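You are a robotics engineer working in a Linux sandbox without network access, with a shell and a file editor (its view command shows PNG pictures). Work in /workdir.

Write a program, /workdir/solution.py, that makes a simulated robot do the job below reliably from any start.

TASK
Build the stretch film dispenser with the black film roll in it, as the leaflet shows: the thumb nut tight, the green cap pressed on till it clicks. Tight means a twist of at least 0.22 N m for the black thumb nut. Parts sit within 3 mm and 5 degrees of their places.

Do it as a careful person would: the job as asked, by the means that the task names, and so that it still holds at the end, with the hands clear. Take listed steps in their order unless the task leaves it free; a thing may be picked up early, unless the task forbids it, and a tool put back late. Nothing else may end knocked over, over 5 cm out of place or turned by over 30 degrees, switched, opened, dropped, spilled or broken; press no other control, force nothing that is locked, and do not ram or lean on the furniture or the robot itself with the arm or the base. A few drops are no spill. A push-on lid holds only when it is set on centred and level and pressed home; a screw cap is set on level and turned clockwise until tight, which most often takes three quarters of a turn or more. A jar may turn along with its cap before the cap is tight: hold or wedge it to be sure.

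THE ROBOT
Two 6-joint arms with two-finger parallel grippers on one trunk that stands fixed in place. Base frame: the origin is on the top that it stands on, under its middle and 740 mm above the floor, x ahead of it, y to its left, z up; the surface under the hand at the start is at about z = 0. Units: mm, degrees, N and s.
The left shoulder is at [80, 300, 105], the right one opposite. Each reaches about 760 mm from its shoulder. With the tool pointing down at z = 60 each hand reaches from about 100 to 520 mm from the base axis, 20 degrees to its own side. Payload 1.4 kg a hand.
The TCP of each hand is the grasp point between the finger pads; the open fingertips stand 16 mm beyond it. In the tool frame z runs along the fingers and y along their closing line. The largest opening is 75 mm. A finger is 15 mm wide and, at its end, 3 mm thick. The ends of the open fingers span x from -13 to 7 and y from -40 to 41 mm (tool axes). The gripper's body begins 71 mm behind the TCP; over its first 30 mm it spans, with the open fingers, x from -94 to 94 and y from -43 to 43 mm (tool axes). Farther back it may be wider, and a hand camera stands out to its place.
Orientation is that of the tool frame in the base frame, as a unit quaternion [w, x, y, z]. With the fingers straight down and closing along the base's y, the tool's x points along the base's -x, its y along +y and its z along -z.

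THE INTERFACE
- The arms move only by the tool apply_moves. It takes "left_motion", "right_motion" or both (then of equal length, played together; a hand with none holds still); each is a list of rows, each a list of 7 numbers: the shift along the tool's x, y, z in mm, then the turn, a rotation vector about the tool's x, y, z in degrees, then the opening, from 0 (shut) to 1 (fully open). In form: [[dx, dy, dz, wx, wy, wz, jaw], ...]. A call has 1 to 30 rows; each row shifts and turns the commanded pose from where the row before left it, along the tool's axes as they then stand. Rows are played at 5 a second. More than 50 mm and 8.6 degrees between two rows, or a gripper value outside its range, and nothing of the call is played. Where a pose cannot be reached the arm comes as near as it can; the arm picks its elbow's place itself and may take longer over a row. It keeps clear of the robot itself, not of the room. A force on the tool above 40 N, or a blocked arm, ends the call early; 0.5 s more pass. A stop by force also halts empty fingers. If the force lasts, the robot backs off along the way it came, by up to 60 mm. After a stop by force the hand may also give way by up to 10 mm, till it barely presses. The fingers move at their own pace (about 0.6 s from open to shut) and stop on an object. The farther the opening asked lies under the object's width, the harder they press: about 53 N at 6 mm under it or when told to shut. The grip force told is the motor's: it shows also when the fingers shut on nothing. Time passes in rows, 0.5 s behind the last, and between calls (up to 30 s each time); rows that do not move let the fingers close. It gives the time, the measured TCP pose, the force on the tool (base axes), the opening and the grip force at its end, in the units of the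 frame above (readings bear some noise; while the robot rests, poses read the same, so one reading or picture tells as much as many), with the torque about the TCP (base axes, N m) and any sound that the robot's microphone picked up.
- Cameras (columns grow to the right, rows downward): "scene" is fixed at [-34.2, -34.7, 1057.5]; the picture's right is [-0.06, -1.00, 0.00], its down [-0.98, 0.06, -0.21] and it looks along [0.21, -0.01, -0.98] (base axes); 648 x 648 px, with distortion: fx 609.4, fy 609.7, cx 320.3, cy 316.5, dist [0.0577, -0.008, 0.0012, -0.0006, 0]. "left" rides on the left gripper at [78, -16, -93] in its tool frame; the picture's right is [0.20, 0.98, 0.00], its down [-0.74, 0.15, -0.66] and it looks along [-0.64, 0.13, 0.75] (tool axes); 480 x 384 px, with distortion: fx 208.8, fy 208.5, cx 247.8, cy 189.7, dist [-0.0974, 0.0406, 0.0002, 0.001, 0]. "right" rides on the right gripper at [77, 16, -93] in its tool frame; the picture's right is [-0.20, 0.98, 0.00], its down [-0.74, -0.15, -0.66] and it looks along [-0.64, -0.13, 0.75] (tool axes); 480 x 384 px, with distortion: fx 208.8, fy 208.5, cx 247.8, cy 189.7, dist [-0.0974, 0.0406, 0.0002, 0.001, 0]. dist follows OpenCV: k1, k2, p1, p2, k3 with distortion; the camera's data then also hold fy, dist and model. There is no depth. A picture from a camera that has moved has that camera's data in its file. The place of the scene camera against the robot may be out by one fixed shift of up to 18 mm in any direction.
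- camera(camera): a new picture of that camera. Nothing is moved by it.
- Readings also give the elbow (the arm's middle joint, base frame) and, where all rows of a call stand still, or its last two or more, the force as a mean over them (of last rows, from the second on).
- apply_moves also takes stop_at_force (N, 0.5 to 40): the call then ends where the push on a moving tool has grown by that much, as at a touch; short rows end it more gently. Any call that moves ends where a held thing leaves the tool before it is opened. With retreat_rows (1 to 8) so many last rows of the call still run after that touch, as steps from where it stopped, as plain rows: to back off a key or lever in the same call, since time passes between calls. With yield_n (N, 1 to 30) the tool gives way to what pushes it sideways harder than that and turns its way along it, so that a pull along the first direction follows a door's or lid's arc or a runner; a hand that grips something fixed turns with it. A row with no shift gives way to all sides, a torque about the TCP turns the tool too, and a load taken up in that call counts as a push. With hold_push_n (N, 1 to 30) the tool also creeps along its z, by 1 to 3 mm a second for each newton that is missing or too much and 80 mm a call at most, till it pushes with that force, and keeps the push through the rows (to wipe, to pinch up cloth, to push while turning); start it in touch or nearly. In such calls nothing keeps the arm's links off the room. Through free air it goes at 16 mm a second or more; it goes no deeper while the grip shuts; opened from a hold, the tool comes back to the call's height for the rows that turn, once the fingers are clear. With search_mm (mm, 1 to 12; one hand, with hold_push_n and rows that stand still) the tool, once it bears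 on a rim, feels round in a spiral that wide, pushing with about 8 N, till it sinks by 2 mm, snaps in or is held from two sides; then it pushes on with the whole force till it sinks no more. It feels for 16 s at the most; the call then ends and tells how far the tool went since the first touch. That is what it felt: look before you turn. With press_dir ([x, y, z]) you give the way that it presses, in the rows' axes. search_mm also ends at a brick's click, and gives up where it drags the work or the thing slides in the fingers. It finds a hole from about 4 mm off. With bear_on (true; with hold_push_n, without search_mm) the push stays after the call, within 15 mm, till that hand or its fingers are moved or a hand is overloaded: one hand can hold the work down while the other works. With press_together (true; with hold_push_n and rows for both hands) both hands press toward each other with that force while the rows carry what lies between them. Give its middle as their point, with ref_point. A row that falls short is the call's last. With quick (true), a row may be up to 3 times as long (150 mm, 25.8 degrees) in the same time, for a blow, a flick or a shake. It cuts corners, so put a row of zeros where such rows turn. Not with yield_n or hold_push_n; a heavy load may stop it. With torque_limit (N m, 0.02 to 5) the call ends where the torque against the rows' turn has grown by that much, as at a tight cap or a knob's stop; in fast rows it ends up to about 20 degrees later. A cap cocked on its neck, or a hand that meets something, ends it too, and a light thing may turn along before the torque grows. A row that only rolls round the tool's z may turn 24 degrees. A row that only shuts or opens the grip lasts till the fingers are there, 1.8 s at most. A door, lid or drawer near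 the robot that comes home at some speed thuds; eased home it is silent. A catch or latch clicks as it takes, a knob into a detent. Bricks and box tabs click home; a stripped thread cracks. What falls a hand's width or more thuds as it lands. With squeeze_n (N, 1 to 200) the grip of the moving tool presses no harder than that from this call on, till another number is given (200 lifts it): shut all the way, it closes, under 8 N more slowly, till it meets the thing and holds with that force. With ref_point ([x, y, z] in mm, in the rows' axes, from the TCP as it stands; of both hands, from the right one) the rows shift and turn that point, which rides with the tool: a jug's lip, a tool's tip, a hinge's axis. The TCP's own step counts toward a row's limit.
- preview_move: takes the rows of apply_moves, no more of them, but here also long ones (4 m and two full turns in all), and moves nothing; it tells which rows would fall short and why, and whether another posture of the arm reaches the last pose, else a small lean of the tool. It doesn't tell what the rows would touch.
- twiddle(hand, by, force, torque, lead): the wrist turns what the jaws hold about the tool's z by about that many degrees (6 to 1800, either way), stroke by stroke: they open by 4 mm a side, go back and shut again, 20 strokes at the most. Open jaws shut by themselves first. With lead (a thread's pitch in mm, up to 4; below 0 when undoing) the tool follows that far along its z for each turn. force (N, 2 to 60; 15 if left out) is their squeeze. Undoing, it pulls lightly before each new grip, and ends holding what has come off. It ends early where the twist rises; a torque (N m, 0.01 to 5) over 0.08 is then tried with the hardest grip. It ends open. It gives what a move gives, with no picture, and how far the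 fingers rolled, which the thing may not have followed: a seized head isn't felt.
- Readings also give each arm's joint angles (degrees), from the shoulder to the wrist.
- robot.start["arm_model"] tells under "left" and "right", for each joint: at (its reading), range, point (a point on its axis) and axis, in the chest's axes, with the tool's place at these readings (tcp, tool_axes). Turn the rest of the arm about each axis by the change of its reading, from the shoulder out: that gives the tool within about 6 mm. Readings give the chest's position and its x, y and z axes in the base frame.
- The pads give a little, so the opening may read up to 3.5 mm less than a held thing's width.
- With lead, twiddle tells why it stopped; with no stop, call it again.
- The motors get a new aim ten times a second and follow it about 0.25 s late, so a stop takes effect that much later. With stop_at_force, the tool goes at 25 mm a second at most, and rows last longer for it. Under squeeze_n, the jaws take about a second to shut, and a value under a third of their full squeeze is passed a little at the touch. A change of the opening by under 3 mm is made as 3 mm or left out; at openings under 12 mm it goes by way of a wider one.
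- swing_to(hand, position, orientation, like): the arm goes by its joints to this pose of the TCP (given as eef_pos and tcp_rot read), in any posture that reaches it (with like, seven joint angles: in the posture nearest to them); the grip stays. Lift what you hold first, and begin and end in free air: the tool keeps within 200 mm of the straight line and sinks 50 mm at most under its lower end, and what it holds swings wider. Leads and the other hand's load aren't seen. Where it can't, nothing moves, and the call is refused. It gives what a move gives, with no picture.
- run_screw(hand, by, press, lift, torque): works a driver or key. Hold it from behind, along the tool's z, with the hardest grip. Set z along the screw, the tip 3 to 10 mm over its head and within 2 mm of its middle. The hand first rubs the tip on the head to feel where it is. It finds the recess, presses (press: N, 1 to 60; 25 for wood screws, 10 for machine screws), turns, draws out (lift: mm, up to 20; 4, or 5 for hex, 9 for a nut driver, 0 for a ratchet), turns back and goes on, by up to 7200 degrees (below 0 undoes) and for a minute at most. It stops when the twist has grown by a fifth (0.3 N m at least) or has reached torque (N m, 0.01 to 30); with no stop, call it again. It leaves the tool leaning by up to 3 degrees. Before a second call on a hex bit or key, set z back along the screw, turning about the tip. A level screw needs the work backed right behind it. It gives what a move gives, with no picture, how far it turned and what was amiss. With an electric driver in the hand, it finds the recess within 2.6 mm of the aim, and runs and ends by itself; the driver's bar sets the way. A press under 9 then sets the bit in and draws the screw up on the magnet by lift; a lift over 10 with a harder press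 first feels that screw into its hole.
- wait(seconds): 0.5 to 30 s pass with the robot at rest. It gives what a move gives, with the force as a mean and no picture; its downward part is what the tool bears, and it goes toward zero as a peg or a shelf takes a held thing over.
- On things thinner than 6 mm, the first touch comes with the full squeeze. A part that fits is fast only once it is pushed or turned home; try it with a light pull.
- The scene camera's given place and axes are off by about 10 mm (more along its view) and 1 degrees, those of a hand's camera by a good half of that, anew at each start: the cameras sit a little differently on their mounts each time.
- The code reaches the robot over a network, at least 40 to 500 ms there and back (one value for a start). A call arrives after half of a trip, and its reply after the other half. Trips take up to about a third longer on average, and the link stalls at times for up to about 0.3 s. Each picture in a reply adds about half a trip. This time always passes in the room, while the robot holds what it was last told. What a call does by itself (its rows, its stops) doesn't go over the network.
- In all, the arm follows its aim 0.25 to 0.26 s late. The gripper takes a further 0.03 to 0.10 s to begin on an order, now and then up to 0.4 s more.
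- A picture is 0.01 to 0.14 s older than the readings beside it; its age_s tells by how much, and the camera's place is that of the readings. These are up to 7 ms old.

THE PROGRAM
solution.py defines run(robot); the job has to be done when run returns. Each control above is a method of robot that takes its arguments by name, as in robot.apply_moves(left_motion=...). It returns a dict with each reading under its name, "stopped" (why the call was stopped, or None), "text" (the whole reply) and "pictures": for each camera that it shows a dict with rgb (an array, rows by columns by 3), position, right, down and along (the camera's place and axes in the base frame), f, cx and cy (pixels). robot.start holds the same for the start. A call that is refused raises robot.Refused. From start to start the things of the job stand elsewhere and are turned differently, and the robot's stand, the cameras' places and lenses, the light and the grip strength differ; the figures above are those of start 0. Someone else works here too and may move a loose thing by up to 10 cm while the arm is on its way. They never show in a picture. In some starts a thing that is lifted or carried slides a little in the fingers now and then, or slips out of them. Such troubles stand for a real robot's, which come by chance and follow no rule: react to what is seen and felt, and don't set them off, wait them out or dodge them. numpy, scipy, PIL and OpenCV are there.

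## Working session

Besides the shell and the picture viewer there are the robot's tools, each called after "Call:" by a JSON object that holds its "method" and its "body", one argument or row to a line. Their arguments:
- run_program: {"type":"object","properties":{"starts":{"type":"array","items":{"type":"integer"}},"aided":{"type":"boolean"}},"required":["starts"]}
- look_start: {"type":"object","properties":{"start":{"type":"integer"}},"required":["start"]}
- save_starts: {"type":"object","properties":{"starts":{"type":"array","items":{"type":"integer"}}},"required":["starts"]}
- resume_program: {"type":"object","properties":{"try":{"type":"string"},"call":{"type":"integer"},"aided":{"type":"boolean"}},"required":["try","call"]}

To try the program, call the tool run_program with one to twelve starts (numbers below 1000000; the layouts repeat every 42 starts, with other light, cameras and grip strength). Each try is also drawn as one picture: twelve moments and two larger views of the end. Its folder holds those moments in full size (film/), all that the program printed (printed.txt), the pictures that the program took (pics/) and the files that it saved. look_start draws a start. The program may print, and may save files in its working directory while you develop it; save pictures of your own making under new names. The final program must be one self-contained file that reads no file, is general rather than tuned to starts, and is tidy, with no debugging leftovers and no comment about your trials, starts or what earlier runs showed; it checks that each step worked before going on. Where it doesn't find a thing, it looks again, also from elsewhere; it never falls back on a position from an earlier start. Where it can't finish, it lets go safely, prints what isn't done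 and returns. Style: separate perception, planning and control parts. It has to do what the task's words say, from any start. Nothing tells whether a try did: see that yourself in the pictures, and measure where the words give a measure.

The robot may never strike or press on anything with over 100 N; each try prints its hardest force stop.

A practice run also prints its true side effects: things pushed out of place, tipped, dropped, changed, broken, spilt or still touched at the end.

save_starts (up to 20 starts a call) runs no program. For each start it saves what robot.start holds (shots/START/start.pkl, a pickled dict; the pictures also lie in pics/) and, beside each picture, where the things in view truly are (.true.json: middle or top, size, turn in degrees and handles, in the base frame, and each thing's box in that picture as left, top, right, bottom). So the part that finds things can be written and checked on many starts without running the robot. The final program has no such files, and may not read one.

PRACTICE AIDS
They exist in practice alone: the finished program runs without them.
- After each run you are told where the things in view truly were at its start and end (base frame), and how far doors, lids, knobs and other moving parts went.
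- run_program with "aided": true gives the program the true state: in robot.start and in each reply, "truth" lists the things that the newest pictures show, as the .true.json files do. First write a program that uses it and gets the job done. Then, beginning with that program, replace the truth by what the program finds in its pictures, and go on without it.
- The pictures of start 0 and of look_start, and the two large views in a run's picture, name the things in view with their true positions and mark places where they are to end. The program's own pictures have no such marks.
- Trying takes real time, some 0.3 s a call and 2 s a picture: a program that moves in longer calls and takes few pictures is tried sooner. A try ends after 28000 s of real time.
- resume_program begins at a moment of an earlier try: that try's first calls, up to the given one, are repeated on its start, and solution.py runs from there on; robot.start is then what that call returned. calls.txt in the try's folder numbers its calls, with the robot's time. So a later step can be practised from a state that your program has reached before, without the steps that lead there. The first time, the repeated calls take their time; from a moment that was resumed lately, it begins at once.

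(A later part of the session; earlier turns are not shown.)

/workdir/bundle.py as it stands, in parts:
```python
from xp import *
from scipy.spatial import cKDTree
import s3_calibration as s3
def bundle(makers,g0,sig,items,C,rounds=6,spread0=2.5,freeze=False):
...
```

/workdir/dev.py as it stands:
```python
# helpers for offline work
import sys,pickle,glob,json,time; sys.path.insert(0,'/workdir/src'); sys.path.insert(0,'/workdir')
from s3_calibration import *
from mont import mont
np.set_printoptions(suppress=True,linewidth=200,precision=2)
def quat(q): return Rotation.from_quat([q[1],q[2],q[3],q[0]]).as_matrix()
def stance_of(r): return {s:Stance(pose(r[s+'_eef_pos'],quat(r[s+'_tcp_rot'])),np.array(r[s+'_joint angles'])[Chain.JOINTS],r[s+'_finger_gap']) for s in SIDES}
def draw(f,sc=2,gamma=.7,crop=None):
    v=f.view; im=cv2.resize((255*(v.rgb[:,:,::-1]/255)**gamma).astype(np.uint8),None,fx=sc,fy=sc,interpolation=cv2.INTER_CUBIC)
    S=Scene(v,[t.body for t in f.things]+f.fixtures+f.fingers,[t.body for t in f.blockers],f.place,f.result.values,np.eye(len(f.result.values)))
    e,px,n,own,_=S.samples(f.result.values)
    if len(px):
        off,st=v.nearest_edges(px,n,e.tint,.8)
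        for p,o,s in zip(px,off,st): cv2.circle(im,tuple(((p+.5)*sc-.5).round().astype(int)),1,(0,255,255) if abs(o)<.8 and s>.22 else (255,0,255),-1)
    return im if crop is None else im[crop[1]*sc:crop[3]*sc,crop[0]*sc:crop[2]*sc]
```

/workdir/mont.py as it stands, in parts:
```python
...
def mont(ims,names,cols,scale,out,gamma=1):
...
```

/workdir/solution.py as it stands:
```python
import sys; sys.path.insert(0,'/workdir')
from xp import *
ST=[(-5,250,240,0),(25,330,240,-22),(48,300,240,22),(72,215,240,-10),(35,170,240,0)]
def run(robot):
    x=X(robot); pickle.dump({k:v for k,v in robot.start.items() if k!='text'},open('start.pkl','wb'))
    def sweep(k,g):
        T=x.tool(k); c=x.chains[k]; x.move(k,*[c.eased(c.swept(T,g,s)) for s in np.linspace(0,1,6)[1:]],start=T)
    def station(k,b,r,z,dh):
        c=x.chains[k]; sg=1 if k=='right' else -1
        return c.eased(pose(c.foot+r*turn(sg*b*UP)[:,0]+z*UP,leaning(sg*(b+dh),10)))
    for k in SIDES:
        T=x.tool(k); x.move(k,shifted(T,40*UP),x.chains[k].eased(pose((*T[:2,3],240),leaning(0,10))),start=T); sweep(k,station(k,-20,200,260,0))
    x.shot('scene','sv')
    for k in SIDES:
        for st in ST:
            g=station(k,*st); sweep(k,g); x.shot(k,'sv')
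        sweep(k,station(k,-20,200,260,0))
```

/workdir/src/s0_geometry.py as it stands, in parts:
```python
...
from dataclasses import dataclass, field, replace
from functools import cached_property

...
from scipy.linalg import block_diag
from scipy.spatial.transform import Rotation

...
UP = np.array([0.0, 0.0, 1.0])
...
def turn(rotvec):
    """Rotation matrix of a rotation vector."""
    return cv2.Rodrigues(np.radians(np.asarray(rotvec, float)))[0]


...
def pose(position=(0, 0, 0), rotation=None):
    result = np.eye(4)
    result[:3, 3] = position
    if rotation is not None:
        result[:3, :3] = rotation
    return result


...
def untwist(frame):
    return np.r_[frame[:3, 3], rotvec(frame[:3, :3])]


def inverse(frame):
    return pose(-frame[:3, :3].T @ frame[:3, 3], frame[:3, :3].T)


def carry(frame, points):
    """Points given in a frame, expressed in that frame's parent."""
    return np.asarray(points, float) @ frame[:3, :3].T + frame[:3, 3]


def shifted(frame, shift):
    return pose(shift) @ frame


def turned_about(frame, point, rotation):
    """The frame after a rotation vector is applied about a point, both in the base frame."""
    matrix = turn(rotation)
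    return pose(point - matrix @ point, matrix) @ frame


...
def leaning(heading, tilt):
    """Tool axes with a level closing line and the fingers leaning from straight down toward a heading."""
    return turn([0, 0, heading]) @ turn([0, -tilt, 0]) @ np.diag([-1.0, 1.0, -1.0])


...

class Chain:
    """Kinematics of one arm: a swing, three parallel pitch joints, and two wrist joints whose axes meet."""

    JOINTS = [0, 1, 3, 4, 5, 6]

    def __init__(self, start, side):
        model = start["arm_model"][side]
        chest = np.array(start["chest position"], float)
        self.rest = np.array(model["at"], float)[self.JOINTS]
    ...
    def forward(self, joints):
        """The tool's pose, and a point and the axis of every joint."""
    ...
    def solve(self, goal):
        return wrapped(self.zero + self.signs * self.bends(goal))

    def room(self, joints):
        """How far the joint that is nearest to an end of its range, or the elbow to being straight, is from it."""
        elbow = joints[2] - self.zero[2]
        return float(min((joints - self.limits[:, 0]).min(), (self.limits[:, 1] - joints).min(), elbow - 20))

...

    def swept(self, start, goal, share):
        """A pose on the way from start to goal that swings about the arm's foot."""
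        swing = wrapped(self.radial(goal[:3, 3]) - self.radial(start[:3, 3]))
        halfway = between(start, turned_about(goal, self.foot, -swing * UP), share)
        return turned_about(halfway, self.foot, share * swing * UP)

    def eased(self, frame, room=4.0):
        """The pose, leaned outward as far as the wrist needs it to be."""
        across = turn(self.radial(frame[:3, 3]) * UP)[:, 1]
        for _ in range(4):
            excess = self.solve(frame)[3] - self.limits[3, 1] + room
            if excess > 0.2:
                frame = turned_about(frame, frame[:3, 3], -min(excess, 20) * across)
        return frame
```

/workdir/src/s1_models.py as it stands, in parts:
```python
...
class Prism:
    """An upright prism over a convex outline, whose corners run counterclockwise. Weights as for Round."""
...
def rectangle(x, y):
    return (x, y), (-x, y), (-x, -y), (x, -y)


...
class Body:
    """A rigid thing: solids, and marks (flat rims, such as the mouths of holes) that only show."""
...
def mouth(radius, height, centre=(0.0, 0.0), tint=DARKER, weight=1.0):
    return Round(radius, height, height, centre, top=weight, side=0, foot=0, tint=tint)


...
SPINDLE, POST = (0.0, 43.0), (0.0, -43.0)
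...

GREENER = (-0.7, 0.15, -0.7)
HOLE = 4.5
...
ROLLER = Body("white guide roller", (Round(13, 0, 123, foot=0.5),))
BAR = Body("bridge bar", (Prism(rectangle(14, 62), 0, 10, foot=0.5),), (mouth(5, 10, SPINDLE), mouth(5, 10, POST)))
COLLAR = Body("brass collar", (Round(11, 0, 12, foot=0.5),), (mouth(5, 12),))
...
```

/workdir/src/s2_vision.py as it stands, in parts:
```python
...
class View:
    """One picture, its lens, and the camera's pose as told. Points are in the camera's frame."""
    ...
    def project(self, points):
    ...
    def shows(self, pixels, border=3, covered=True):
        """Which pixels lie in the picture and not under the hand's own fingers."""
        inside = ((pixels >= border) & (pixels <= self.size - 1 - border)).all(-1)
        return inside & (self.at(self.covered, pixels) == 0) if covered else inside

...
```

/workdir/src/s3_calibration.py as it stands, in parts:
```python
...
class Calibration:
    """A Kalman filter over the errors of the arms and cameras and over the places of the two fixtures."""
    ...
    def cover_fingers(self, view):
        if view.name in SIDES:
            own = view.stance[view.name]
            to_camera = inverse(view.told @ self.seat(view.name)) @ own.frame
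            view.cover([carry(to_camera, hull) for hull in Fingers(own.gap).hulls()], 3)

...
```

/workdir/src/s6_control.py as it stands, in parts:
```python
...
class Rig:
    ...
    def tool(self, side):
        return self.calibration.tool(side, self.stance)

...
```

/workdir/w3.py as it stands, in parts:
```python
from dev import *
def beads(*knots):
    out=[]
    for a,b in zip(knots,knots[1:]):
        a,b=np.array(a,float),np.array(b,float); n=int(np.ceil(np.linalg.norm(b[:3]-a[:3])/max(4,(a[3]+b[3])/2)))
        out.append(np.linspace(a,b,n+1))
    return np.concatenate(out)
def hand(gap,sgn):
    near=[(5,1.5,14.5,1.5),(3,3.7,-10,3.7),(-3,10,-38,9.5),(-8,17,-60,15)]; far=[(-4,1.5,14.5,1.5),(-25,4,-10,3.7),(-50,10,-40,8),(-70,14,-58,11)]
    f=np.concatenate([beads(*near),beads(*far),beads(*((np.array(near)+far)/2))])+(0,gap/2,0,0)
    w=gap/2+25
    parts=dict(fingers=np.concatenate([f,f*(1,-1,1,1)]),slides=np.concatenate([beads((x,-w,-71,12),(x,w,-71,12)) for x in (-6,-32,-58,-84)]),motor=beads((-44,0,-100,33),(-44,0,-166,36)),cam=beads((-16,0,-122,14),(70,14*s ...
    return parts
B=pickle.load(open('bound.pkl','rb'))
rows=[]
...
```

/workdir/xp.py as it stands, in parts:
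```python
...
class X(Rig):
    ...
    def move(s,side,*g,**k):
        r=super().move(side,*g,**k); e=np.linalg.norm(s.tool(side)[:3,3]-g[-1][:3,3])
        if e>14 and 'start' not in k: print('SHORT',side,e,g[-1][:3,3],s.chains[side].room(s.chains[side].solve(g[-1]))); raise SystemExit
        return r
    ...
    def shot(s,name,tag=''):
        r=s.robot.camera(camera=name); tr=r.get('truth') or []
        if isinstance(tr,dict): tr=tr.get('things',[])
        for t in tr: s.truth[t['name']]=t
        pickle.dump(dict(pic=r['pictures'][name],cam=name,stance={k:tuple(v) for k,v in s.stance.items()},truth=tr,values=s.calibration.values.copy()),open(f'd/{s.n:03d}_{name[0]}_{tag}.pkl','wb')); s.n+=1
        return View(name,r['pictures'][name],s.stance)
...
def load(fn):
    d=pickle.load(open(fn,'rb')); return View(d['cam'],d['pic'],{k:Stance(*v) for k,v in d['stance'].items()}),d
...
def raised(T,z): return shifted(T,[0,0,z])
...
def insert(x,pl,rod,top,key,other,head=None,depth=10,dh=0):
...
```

View /workdir/v/m.png

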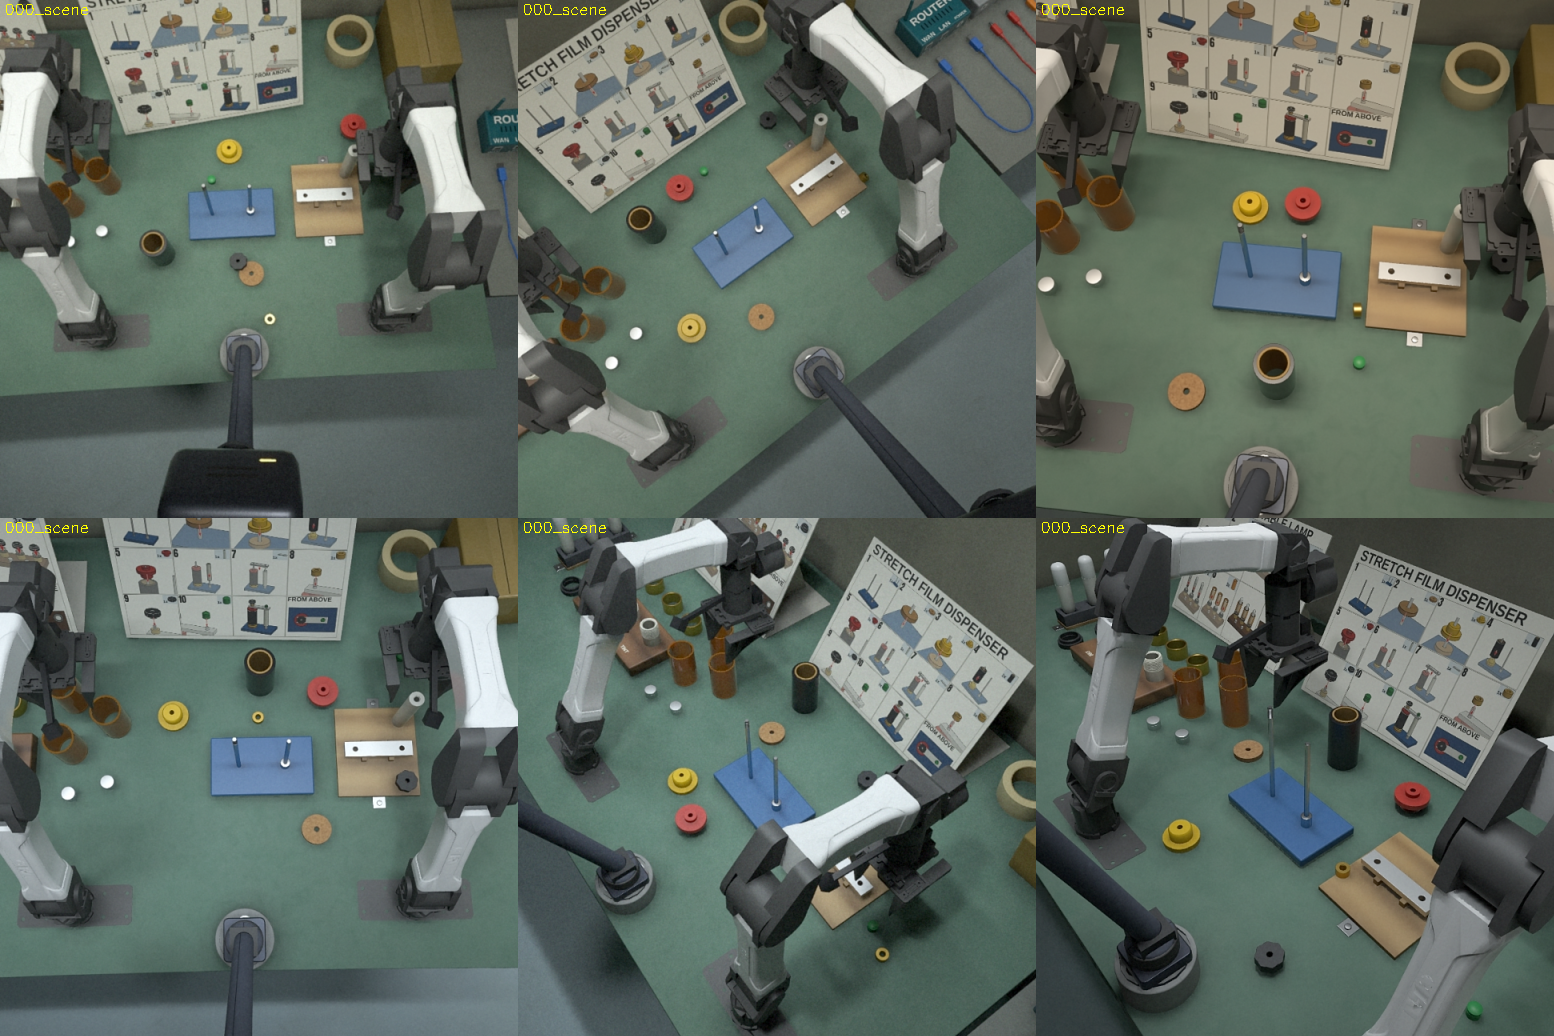

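```bash
cd /workdir; for n in 013 016 018 022 023 026 028; do echo "== $n"; sed -n '3,100p' runs/${n}_start0/solution.py; done; tail -12 runs/023_start0/printed.txt | cut -c1-220; python3 -c "
import pickle
s=pickle.load(open('shots/0/start.pkl','rb')); print(s['arm_model']['right']); print(s.keys())"
```

```text
== 013
def run(robot):
    x=X(robot,'/workdir/cal_a.pkl'); x.park('right')
    s,o='left','right'; pl=pick(x,'roll',s,38,40,90,tz=6,squeeze=30)
    x.move(s,high(x,s,305)); x.go(s,over(x,pl,SPINDLE,206)); watch(x,o,SPINDLE,back=140)
    pl=align(x,pl,SPINDLE,203,o,key='roll')
    down(x,pl,SPINDLE,(150,66),'roll',o,force=25,stride=8); pl=align(x,pl,SPINDLE,62,o,n=1,key='roll'); down(x,pl,SPINDLE,(48,34),'roll',o,force=25); leave(x,s,'roll',back=70); x.park(s)
    s,o='right','left'; pl=pick(x,'red',s,25,35,24,tz=10,squeeze=40)
    x.move(s,high(x,s,255)); x.go(s,over(x,pl,SPINDLE,206)); watch(x,o,SPINDLE)
    pl=align(x,pl,SPINDLE,202,o,key='red'); u=unit(x.tool(s)[:3,2]*[1,1,0])
    x.go(s,shifted(over(x,pl,SPINDLE,199),3.5*u),pl.position); print(x.tr('red',o))
    x.play(s,[np.zeros(6)]*5,hold_push_n=6,search_mm=5,press_dir=list(-x.tool(s)[2,:3])); x.say(s,'search',pl.position); print(x.tr('red',o))
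    down(x,pl,SPINDLE,(150,135,119),'red',o,force=25); leave(x,s,'red')
    pl=pick(x,'roller',s,35,0,75,tz=6,squeeze=40)
    x.move(s,high(x,s,290)); x.go(s,over(x,pl,POST,192)); watch(x,o,POST,z=250,back=170,dh=30)
    pl=align(x,pl,POST,187,o,key='roller')
    down(x,pl,POST,(172,150,100,60,37),'roller',o,force=25,stride=5); leave(x,s,'roller',gap=45)
== 016
def run(robot):
    x=X(robot,'/workdir/cal_a.pkl'); x.park('left'); x.park('right')
    s,o='right','left'; pl=pick(x,'red',s,33,35,24,tz=10,squeeze=200)
    x.move(s,high(x,s,255)); x.go(s,over(x,pl,SPINDLE,206)); watch(x,o,SPINDLE)
    pl=insert(x,pl,SPINDLE,196,'red',o)
    down(x,pl,SPINDLE,(145,121),'red',o); leave(x,s,'red')
    pl=pick(x,'roller',s,35,0,75,tz=6,squeeze=200)
    x.move(s,high(x,s,290)); x.go(s,over(x,pl,POST,192)); watch(x,o,POST,z=250,back=200,dh=25)
    pl=insert(x,pl,POST,180,'roller',o)
    down(x,pl,POST,(100,38),'roller',o,stride=5); leave(x,s,'roller',gap=45)
    pl=pick(x,'bar',s,25,0,5,tz=12,squeeze=200)
    x.move(s,high(x,s,225)); x.go(s,over(x,pl,(0,0),206,head=0)); watch(x,o,(0,0),z=250,back=200,dh=25)
    pl=insert(x,pl,(0,0),196,'bar',o,head=0)
    pl=insert(x,pl,(0,0),180,'bar',o,head=0,depth=9)
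    down(x,pl,(0,0),(158,),'bar',o,head=0); leave(x,s,'bar',gap=50)
== 018
def run(robot):
    x=X(robot,'/workdir/cal_b.pkl'); s,o='right','left'
    pl=pick(x,'bar',s,32,0,6,tz=12,squeeze=200,z=225)
    x.move(s,high(x,s,120),x.at(s,(300,-130,235),35,30)); x.go(s,over(x,pl,(0,0),206,head=0)); watch(x,o,(0,0),z=250,back=200,dh=25)
    pl=insert(x,pl,(0,0),196,'bar',o,head=0)
    pl=insert(x,pl,(0,0),180,'bar',o,head=0,depth=10)
    down(x,pl,(0,0),(160,),'bar',o,head=0); leave(x,s,'bar',gap=50,z=215)
    x.move(s,x.at(s,(250,-60,235),35))
    pl=pick(x,'collar',s,22,-25,6,tz=16,squeeze=200,z=200)
    x.move(s,high(x,s,100),x.at(s,(200,-40,230),30)); x.go(s,over(x,pl,SPINDLE,206)); watch(x,o,SPINDLE)
    pl=insert(x,pl,SPINDLE,196,'collar',o)
    down(x,pl,SPINDLE,(173,),'collar',o); leave(x,s,'collar',gap=45,z=215)
== 022
import re
def run(robot):
    x=X(robot,'/workdir/cal_e.pkl'); s,o='left','right'
    x.set_gap(s,55,squeeze_n=200)
    c=carry(x.tool(s),(0.5,0,8)); print(c); p=c.copy(); gp=(0.5,0,8)
    for n in range(9):
        T=x.tool(s); h=bearing(T[:,1])-90; h0=x.head(s,p)
        G=lambda dh:x.at(s,p,28,dh,gp)
        x.move(s,*[G(d) for d in np.linspace(h-h0,50,10)[1:]]); x.settle(s,G(50),gp)
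        x.set_gap(s,0); x.say(s,'shut',gp); print('   truth',x.tr('nut',o))
        aim=x.tool(s); q=carry(aim,gp)
        for k in range(3):
            gs=[turned_about(aim,q,[0,0,-a]) for a in (6,12,18,24,30)]; x.move(s,*gs,start=aim); aim=gs[-1]; x.say(s,'turn',gp)
            print('   truth',x.tr('nut',o),x.tr('base',None), 'lag %.1f'%(bearing(x.tool(s)[:,1])-bearing(aim[:,1])))
        p[2]=carry(x.tool(s),gp)[2]
        x.set_gap(s,55)
== 023
import re
def run(robot):
    x=X(robot,'/workdir/cal_e.pkl'); s,o='left','right'
    x.set_gap(s,55,squeeze_n=200)
    gp=(0.5,0,8); p=np.array([307.5,59,200.5])
    for n in range(14):
        T=x.tool(s); h=bearing(T[:,1])-90; h0=x.head(s,p)
        G=lambda dh:x.at(s,p,28,dh,gp)
        x.move(s,*[G(d) for d in np.linspace(h-h0,65,19)[1:]]); x.settle(s,G(65),gp)
        x.set_gap(s,0)
        aim=x.tool(s); q=carry(aim,gp)
        gs=[turned_about(aim,q,[0,0,-a]) for a in range(6,121,6)]; r=x.move(s,*gs,start=aim,torque_limit=0.3); aim=gs[-1]; x.say(s,'turn',gp)
        print('   truth',x.tr('nut',o),x.tr('base',None), 'lag %.1f'%(bearing(x.tool(s)[:,1])-bearing(aim[:,1])),r)
        if r: break
        p[2]-=1.25/3
        x.set_gap(s,55)
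    x.robot.wait(seconds=1)
== 026
import re
def run(robot):
    x=X(robot,'/workdir/cal_e.pkl'); s,o='left','right'
    leave(x,s,'nut',gap=60,z=240); x.park(o); x.move(s,x.at(s,(400,90,240),35,-30))
    pl=pick(x,'cap',s,22,-62,6,tz=16,squeeze=200,z=200)
    x.move(s,high(x,s,120),x.at(s,(420,60,230),28,-30),x.at(s,(330,-28,235),28,-30)); x.go(s,over(x,pl,POST,192,-30)); watch(x,o,POST,z=235,back=190,dh=0)
    for i in range(3):
        pl=fuse(x,pl,[s,o],'cap'); print('   truth',x.tr('cap',None)); g=over(x,pl,POST,182,-30); fine(x,s,g,pl.position)
    pickle.dump(pl.frame,open('held.pkl','wb')); x.save(); x.robot.wait(seconds=.5)
    aim=g
    for k in range(6):
        g=shifted(aim,[0,0,-3]); x.move(s,g,start=aim,stride=2); aim=g; x.say(s,'down',pl.position); print('   truth',x.tr('cap',o))
== 028
import re
def run(robot):
    x=X(robot,'/workdir/cal_f.pkl'); s,o='left','right'
    gp=(2.5,0,16)
    def st(tag): x.say(s,tag,gp); print('   truth',x.tr('cap',o),x.truth[NAMES['cap']]['foot_top_z'])
    x.move(s,x.tool(s)); x.set_gap(s,40); st('open'); x.move(s,shifted(x.tool(s),[0,0,30]),stride=8); st('up')
    x.set_gap(s,0); st('shut'); x.robot.wait(seconds=1)
    p=carry(x.calibration.fixture(BASE),(*POST,196)); tip=(0.5,0,16)
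    g=x.at(s,p,20,0,tip); x.move(s,shifted(g,[0,0,15])); st('a'); x.settle(s,shifted(g,[0,0,15]),tip); st('b')
    aim=shifted(g,[0,0,15])
    for k in range(14):
        g=shifted(aim,[0,0,-3]); x.move(s,g,start=aim,stride=3); aim=g; st('down %d'%(3*k+3))
   truth (array([305.,  58., 195.]), 0, 95.0) (array([305.,  15.,  98.]), 0, -90.0) lag 0.8 None
turn t 822.8 [306.4  57.7 197.5] F [-2.   1.2  1. ] T [-0.22, 0.28, 0.08] gap 37.8 53.3
   truth (array([305.,  58., 194.]), 0, -24.0) (array([305.,  15.,  98.]), 0, -90.0) lag 0.5 None
turn t 836.5 [305.5  57.3 196.9] F [ 1.3  0.2 -0.4] T [-0.12, 0.35, 0.01] gap 38.0 53.0
   truth (array([305.,  58., 194.]), 0, -144.0) (array([305.,  15.,  98.]), 0, -90.0) lag 0.9 None
turn t 851.0 [306.5  57.9 195.4] F [-5.4  2.5  0.5] T [-0.27, 0.1, 0.12] gap 37.8 52.7
   truth (array([305.,  58., 193.]), 0, 96.0) (array([305.,  15.,  98.]), 0, -90.0) lag 0.8 None
turn t 866.2 [306.6  58.3 196.5] F [-2.1  0.4  0.1] T [-0.03, 0.14, 0.14] gap 38.0 52.9
   truth (array([305.,  58., 193.]), 0, -24.0) (array([305.,  15.,  98.]), 0, -90.0) lag 0.6 None
      >> left ['stopped in row 6 (left hand): the torque grew by the amount asked; the commanded pose is now the measured one']
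turn t 878.9 [308.2  60.2 197.6] F [-0.5  2.4  0.1] T [0.03, -0.07, -0.14] gap 38.0 52.7
   truth (array([305.,  58., 193.]), 0, -51.0) (array([305.,  15.,  98.]), 0, -90.0) lag 93.7 stopped in row 6 (left hand): the torque grew by the amount asked; the commanded pose is now the measured one
{'at': [0.48, 4.41, 0.0, 100.01, 76.5, 89.71, 0.41], 'range': [[-148.0, 173.0], [-88.0, 118.0], [0.0, 0.0], [2.0, 175.0], [-88.0, 88.0], [2.0, 178.0], [-118.0, 118.0]], 'point': [[60.0, -300.0, -40.9], [80.0, -299.8, 0.0], [80.0, -299.8, 0.0], [100.3, -299.6, 263.3], [352.5, -297.5, 260.4], [390.8, -297.3, 185.7], [350.8, -297.4, 151.1]], 'axis': [[0.0, 0.0, 1.0], [-0.0083, 1.0, 0.0], [0.0, 0.0, 0.0], [-0.0083, 1.0, 0.0], [-0.0083, 1.0, 0.0], [-0.9998, -0.0083, 0.016], [-0.016, 0.0049, -0.9999]], 'slides': [False, False, False, False, False, False, False], 'tcp': [304.7, -296.8, 20.8], 'tool_axes': [[-0.9999, -0.0011, 0.016], [-0.001, 1.0, 0.0049], [-0.016, 0.0049, -0.9999]]}
dict_keys(['stopped', 'text', 't', 'left_eef_pos', 'left_tcp_rot', 'left_force', 'left_wrist_torque', 'left_finger_gap', 'left_finger_force', 'left_joint angles', 'left_elbow', 'right_eef_pos', 'right_tcp_rot', 'right_force', 'right_wrist_torque', 'right_finger_gap', 'right_finger_force', 'right_joint angles', 'right_elbow', 'chest position', 'chest axes', 'pictures', 'arm_model'])
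```

```bash
cd /workdir; python3 - <<'E'
import re
s=open('src/s0_geometry.py').read()
a=s.index('    def swept('); b=s.index('    def eased(')
s=s[:a]+s[b:]
s=s.replace('''def turned_about(''','''def raised(frame, rise):
    return shifted(frame, rise * UP)


def turned_about(''')
s=s.replace('''class Chain:''','''def beads(*knots):
    """Spheres (x, y, z, radius) strung along a line through such spheres."""
    strings = []
    for a, b in zip(np.array(knots, float), np.array(knots[1:], float)):
        strings.append(np.linspace(a, b, int(np.ceil(np.linalg.norm(b[:3] - a[:3]) / max(5, (a[3] + b[3]) / 2))) + 1))
    return np.concatenate(strings)


def carried_beads(frame, spheres):
    return np.c_[carry(frame, spheres[:, :3]), spheres[:, 3:]]


class Chain:''')
s=s.replace("from functools import cached_property","from functools import cached_property, lru_cache").replace("from scipy.spatial.transform","from scipy.spatial import cKDTree\nfrom scipy.spatial.transform")
open('src/s0_geometry.py','w').write(s)
s=open('src/s1_models.py').read()
s=s.replace('''GREENER = (-0.7''','''@lru_cache(maxsize=None)
def hand_beads(side, gap):
    """Spheres in the tool's frame that fill the fingers, and others that fill the rest of the hand."""
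    near = np.array([(5, 1.5, 14.5, 1.5), (3, 3.7, -10, 3.7), (-3, 10, -38, 9.5), (-8, 17, -60, 15)])
    far = np.array([(-4, 1.5, 14.5, 1.5), (-25, 4, -10, 3.7), (-50, 10, -40, 8), (-70, 14, -58, 11)])
    finger = np.concatenate([beads(*near), beads(*far), beads(*(near + far) / 2)]) + (0, gap / 2, 0, 0)
    half, aside = max(gap / 2 + 25, 36), 15 if side == "right" else -15
    slides = [beads((x, -half, -71, 12), (x, half, -71, 12)) for x in (-6, -32, -58, -84)]
    motor = beads((-44, 0, -100, 33), (-44, 0, -166, 36))
    camera = beads((-16, 0, -122, 14), (70, aside, -115, 14), (87, aside, -103, 24))
    return np.concatenate([finger, finger * (1, -1, 1, 1)]), np.concatenate(slides + [motor, camera])


def link_beads(chain, joints):
    """Spheres in the base frame that fill an arm from its foot to its wrist."""
    shoulder, elbow, wrist, hand = chain.forward(joints)[1][1:5]
    return beads((*chain.foot + 25 * UP, 48), (*shoulder, 48), (*elbow, 46), (*wrist, 40), (*hand, 40))


MAST = beads((0, 0, 5, 50), (0, 0, 50, 34), (0, 0, 130, 34), (-110, 0, 480, 30), (-240, 0, 900, 30))

GREENER = (-0.7''')
s=s.replace('''BAR = Body("bridge bar", (Prism(rectangle(14, 62), 0, 10, foot=0.5),), (mouth(5, 10, SPINDLE), mouth(5, 10, POST)))''','''BAR = Body("bridge bar", (Prism(rectangle(62, 14), 0, 10, foot=0.5),), (mouth(5, 10, (43, 0)), mouth(5, 10, (-43, 0))))''')
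open('src/s1_models.py','w').write(s)
E
cat > a1.py <<'E'
from xp import *
# draw the robot's beads on scene pictures
ims=[]
for n in (0,12,21,33,26,7):
    st=pickle.load(open(f'shots/{n}/start.pkl','rb')); S=stance_of(st); v=View('scene',st['pictures']['scene'],S); im=v.rgb[:,:,::-1].astype(np.uint8).copy()
    B=[MAST]
    for k in SIDES:
        c=Chain(st,k); B+=[link_beads(c,S[k].joints),carried_beads(S[k].frame,hand_beads(k,75)[1])]
    B=carried_beads(inverse(v.told),np.concatenate(B)); B=B[B[:,2]>100]; m=np.zeros(im.shape[:2],np.uint8)
    for p,b in zip(v.project(B[:,:3]),B): cv2.circle(m,tuple(p.astype(int)),int(b[3]/b[2]*v.focal[0]),1,-1)
    cs,_=cv2.findContours(m,cv2.RETR_LIST,cv2.CHAIN_APPROX_NONE); cv2.drawContours(im,cs,-1,(0,255,255),1); ims.append(im)
mont(ims,['']*6,3,.75,'v/m.png',.8)
E
python3 a1.py
```

```text
(no output)
```

View /workdir/v/m.png

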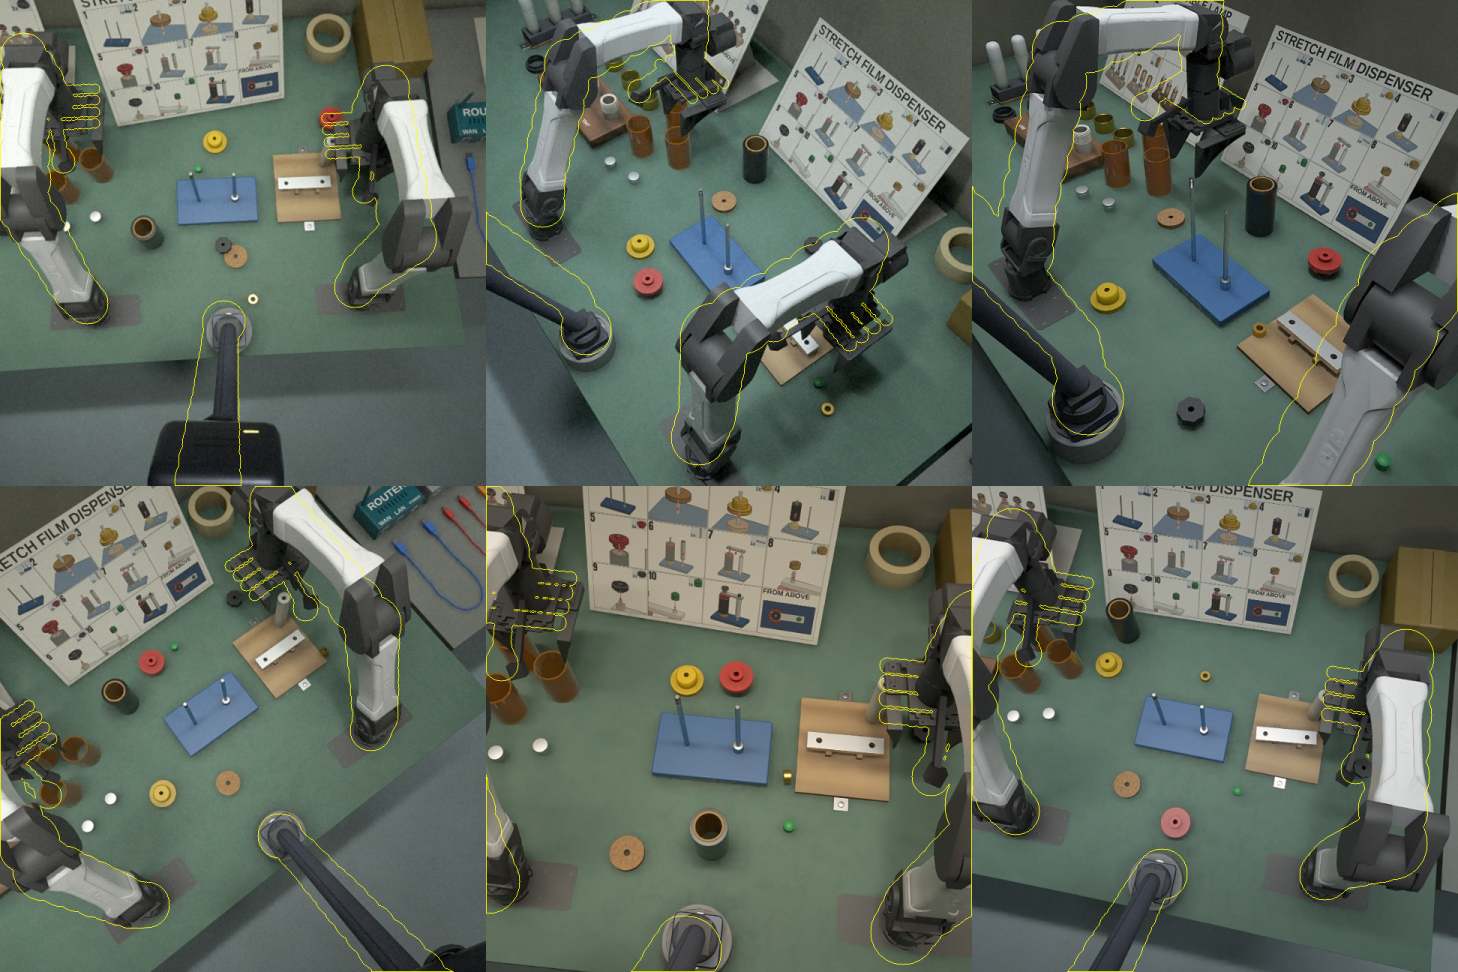

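```bash
cd /workdir; python3 - <<'E'
s=open('src/s1_models.py').read()
s=s.replace('''    shoulder, elbow, wrist, hand = chain.forward(joints)[1][1:5]
    return beads((*chain.foot + 25 * UP, 48), (*shoulder, 48), (*elbow, 46), (*wrist, 40), (*hand, 40))''','''    _, (_, shoulder, elbow, wrist, hand, _), axes = chain.forward(joints)
    motor = hand - 55 * axes[4]
    return beads((*chain.foot + 25 * UP, 48), (*shoulder, 48), (*elbow, 52), (*wrist, 42), (*motor, 38), (*hand, 38))''')
s=s.replace("(-110, 0, 480, 30), (-240, 0, 900, 30))","(-90, 0, 480, 30), (-200, 0, 900, 30))")
s=s.replace("MAST = beads((0, 0, 5, 50), (0, 0, 50, 34)","MAST = beads((0, 0, 0, 52), (0, 0, 50, 36)")
open('src/s1_models.py','w').write(s)
E
cat > a2.py <<'E'
from xp import *
st=pickle.load(open('shots/0/start.pkl','rb')); S=stance_of(st); CH={k:Chain(st,k) for k in SIDES}
V={k:View(k,st['pictures'][k],S) for k in SIDES}; C=Calibration(CH)
for k in SIDES: C.cover_fingers(V[k])
mount={k:inverse(S[k].frame)@V[k].told for k in SIDES}
G=np.mgrid[50:580:15,-460:461:15].transpose(1,2,0).astype(float); G=np.dstack([G,0*G[...,0]])
ok=(np.hypot(G[...,0]-60,np.abs(G[...,1])-300)>110)&(np.hypot(G[...,0],G[...,1])>70)
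def station(k,b,r,z,dh):
    c=CH[k]; sg=1 if k=='right' else -1
    return c.eased(pose(c.foot+r*turn(sg*b*UP)[:,0]+z*UP,leaning(sg*(b+dh),0)),6)
def q(k,s):
    T=station(k,*s); cam=T@mount[k]; P=carry(inverse(cam),G); px=V[k].project(P); d=np.linalg.norm(P,axis=-1)
    return V[k].shows(px,8)*(P[...,2]>30)*(cam[2,3]/d)*np.minimum((400/d)**2,1.2), T
cand={}
for b in range(-15,91,15):
  for r in (200,260,320,380):
    for dh in (-90,-60,-30,0,30,60,90):
        s=(b,r,250,dh); a,T=q('right',s)
        if CH['right'].room(CH['right'].solve(T))<4 or np.hypot(*T[:2,3])<150 or T[1,3]>-20: continue
        cand[s]=a+q('left',s)[0]
sel=[]
val=lambda t:np.log(0.15+t)[ok].mean()
for it in range(4):
    sel.append(None)
    for rep in range(3):
      for i in range(len(sel)-1,-1,-1):
        rest=sum((cand[s] for j,s in enumerate(sel) if j!=i and s),0*G[...,0]); sel[i]=max(cand,key=lambda s:val(rest+cand[s]))
    t=sum(cand[s] for s in sel); print(sel,val(t),np.percentile(t[ok],[1,5,25,50]))
print((t[::-3,::-3]*ok[::-3,::-3]).round(1))
for s in sel: T=station('right',*s); print(s,T[:3,3],CH['right'].solve(T))
E
python3 a2.py
```

```text
[(60, 320, 250, -90)] -0.3655979916034159 [0.   0.   0.32 0.62]
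[(60, 320, 250, -90), (-15, 260, 250, 90)] 0.2673582597143434 [0.   0.29 1.01 1.32]
[(60, 320, 250, -90), (-15, 260, 250, 90), (60, 260, 250, -90)] 0.646583204274026 [0.   0.65 1.23 1.97]
[(60, 320, 250, -90), (-15, 260, 250, 90), (60, 260, 250, -90), (30, 260, 250, -90)] 0.920618483431742 [0.29 1.   1.7  2.61]
[[0.9 1.3 1.6 1.7 1.4 1.5 2.  2.  2.1 1.5 1.3 1.9 2.1 2.1 2.  1.9 1.4 1.7 1.6 1.3 1.2]
 [1.1 1.5 1.6 1.9 2.1 2.3 2.4 2.4 2.5 2.1 2.3 1.8 2.5 2.4 2.4 2.3 2.1 2.  1.6 1.5 1.3]
 [1.1 1.5 1.9 2.  2.4 2.7 2.8 2.9 2.9 2.5 2.7 2.5 3.  2.9 2.8 2.7 2.5 2.  1.9 1.6 1.1]
 [1.3 1.4 1.9 2.3 2.5 3.  3.3 3.4 3.5 3.5 3.  3.5 3.5 3.4 3.3 3.  2.5 2.4 1.9 1.4 1.3]
 [1.5 1.6 1.6 2.3 2.8 3.  3.7 3.8 3.9 3.9 2.7 3.6 3.9 3.9 3.7 3.  2.9 2.3 1.6 1.6 1.5]
 [1.1 1.1 1.8 1.8 2.7 2.  2.9 3.9 4.1 4.2 3.2 4.2 4.1 3.9 2.9 2.6 2.7 1.9 1.8 1.7 1.1]
 [0.  1.2 1.2 1.1 2.  2.6 3.2 3.5 4.6 4.8 3.8 3.7 4.7 3.6 4.  3.1 2.  1.1 1.2 1.2 0. ]
 [0.6 1.9 2.8 3.  3.3 3.5 4.4 5.4 5.2 4.2 4.3 4.3 5.2 5.5 4.5 3.6 3.4 3.1 2.8 2.  0.6]
 [0.6 1.4 2.8 3.1 3.4 3.6 3.8 3.9 6.1 5.  4.6 4.6 6.1 5.  3.8 3.7 3.5 3.2 2.9 1.4 0.7]
 [1.1 1.4 2.8 3.1 3.4 3.7 3.9 4.  2.8 5.1 5.4 5.1 2.8 4.  3.9 3.7 3.5 3.2 2.9 1.4 1.2]
 [0.5 1.  0.  0.  0.  0.  3.8 3.9 2.8 3.  5.4 3.  2.8 3.4 3.2 0.  0.  0.  0.  1.  0.9]
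 [0.4 0.5 0.  0.  0.  0.  2.  2.2 2.3 2.4 0.  2.4 2.3 2.4 2.  0.  0.  0.  0.  0.  0.4]]
(60, 320, 250, -90) [220.2  -22.77 250.  ] [50.52 -1.46 80.11 81.61 86.76 81.07]
(-15, 260, 250, 90) [ 311.34 -367.19  250.  ] [ -2.5  -15.    91.98  81.87  94.57 -78.36]
(60, 260, 250, -90) [190.2  -74.73 250.  ] [ 47.52 -15.03  92.01  81.87  85.43  78.37]
(30, 260, 250, -90) [ 285.37 -169.9   250.  ] [ 17.52 -15.03  92.01  81.87  85.43  78.37]
```

```bash
cd /workdir; cat > solution.py <<'E'
import sys; sys.path.insert(0,'/workdir')
from xp import *
ST=[(35,250,-90),(60,320,-90),(45,270,0),(25,260,65),(-20,230,80)]
def run(robot):
    x=X(robot); pickle.dump({k:v for k,v in robot.start.items() if k!='text'},open('start.pkl','wb'))
    def sweep(k,g):
        T=x.tool(k); c=x.chains[k]; a,b=c.solve(T),c.solve(g); n=int(np.abs(a-b).max()/15)+1; W=[]
        for q in np.linspace(a,b,n+1)[1:-1]:
            F=c.forward(q)[0]; W.append(c.eased(raised(F,max(0,245-F[2,3]))))
        x.move(k,*W,g,stride=40,start=T); e=untwist(inverse(x.tool(k))@g)
        if np.abs(e[:3]).max()>15: print(k,e.round())
    def station(k,b,r,dh):
        c=x.chains[k]; sg=1 if k=='right' else -1
        return c.eased(pose(c.foot+r*turn(sg*b*UP)[:,0]+250*UP,leaning(sg*(b+dh),0)),6)
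    for k in SIDES:
        T=x.tool(k); x.move(k,*[x.chains[k].eased(raised(T,h)) for h in (40,80,125)],start=T)
    sweep('right',station('right',*ST[-1]))
    for k in SIDES:
        for st in ST:
            g=station(k,*st); sweep(k,g); x.shot(k,'sv')
    x.shot('scene','sv')
E
```

```text
(no output)
```

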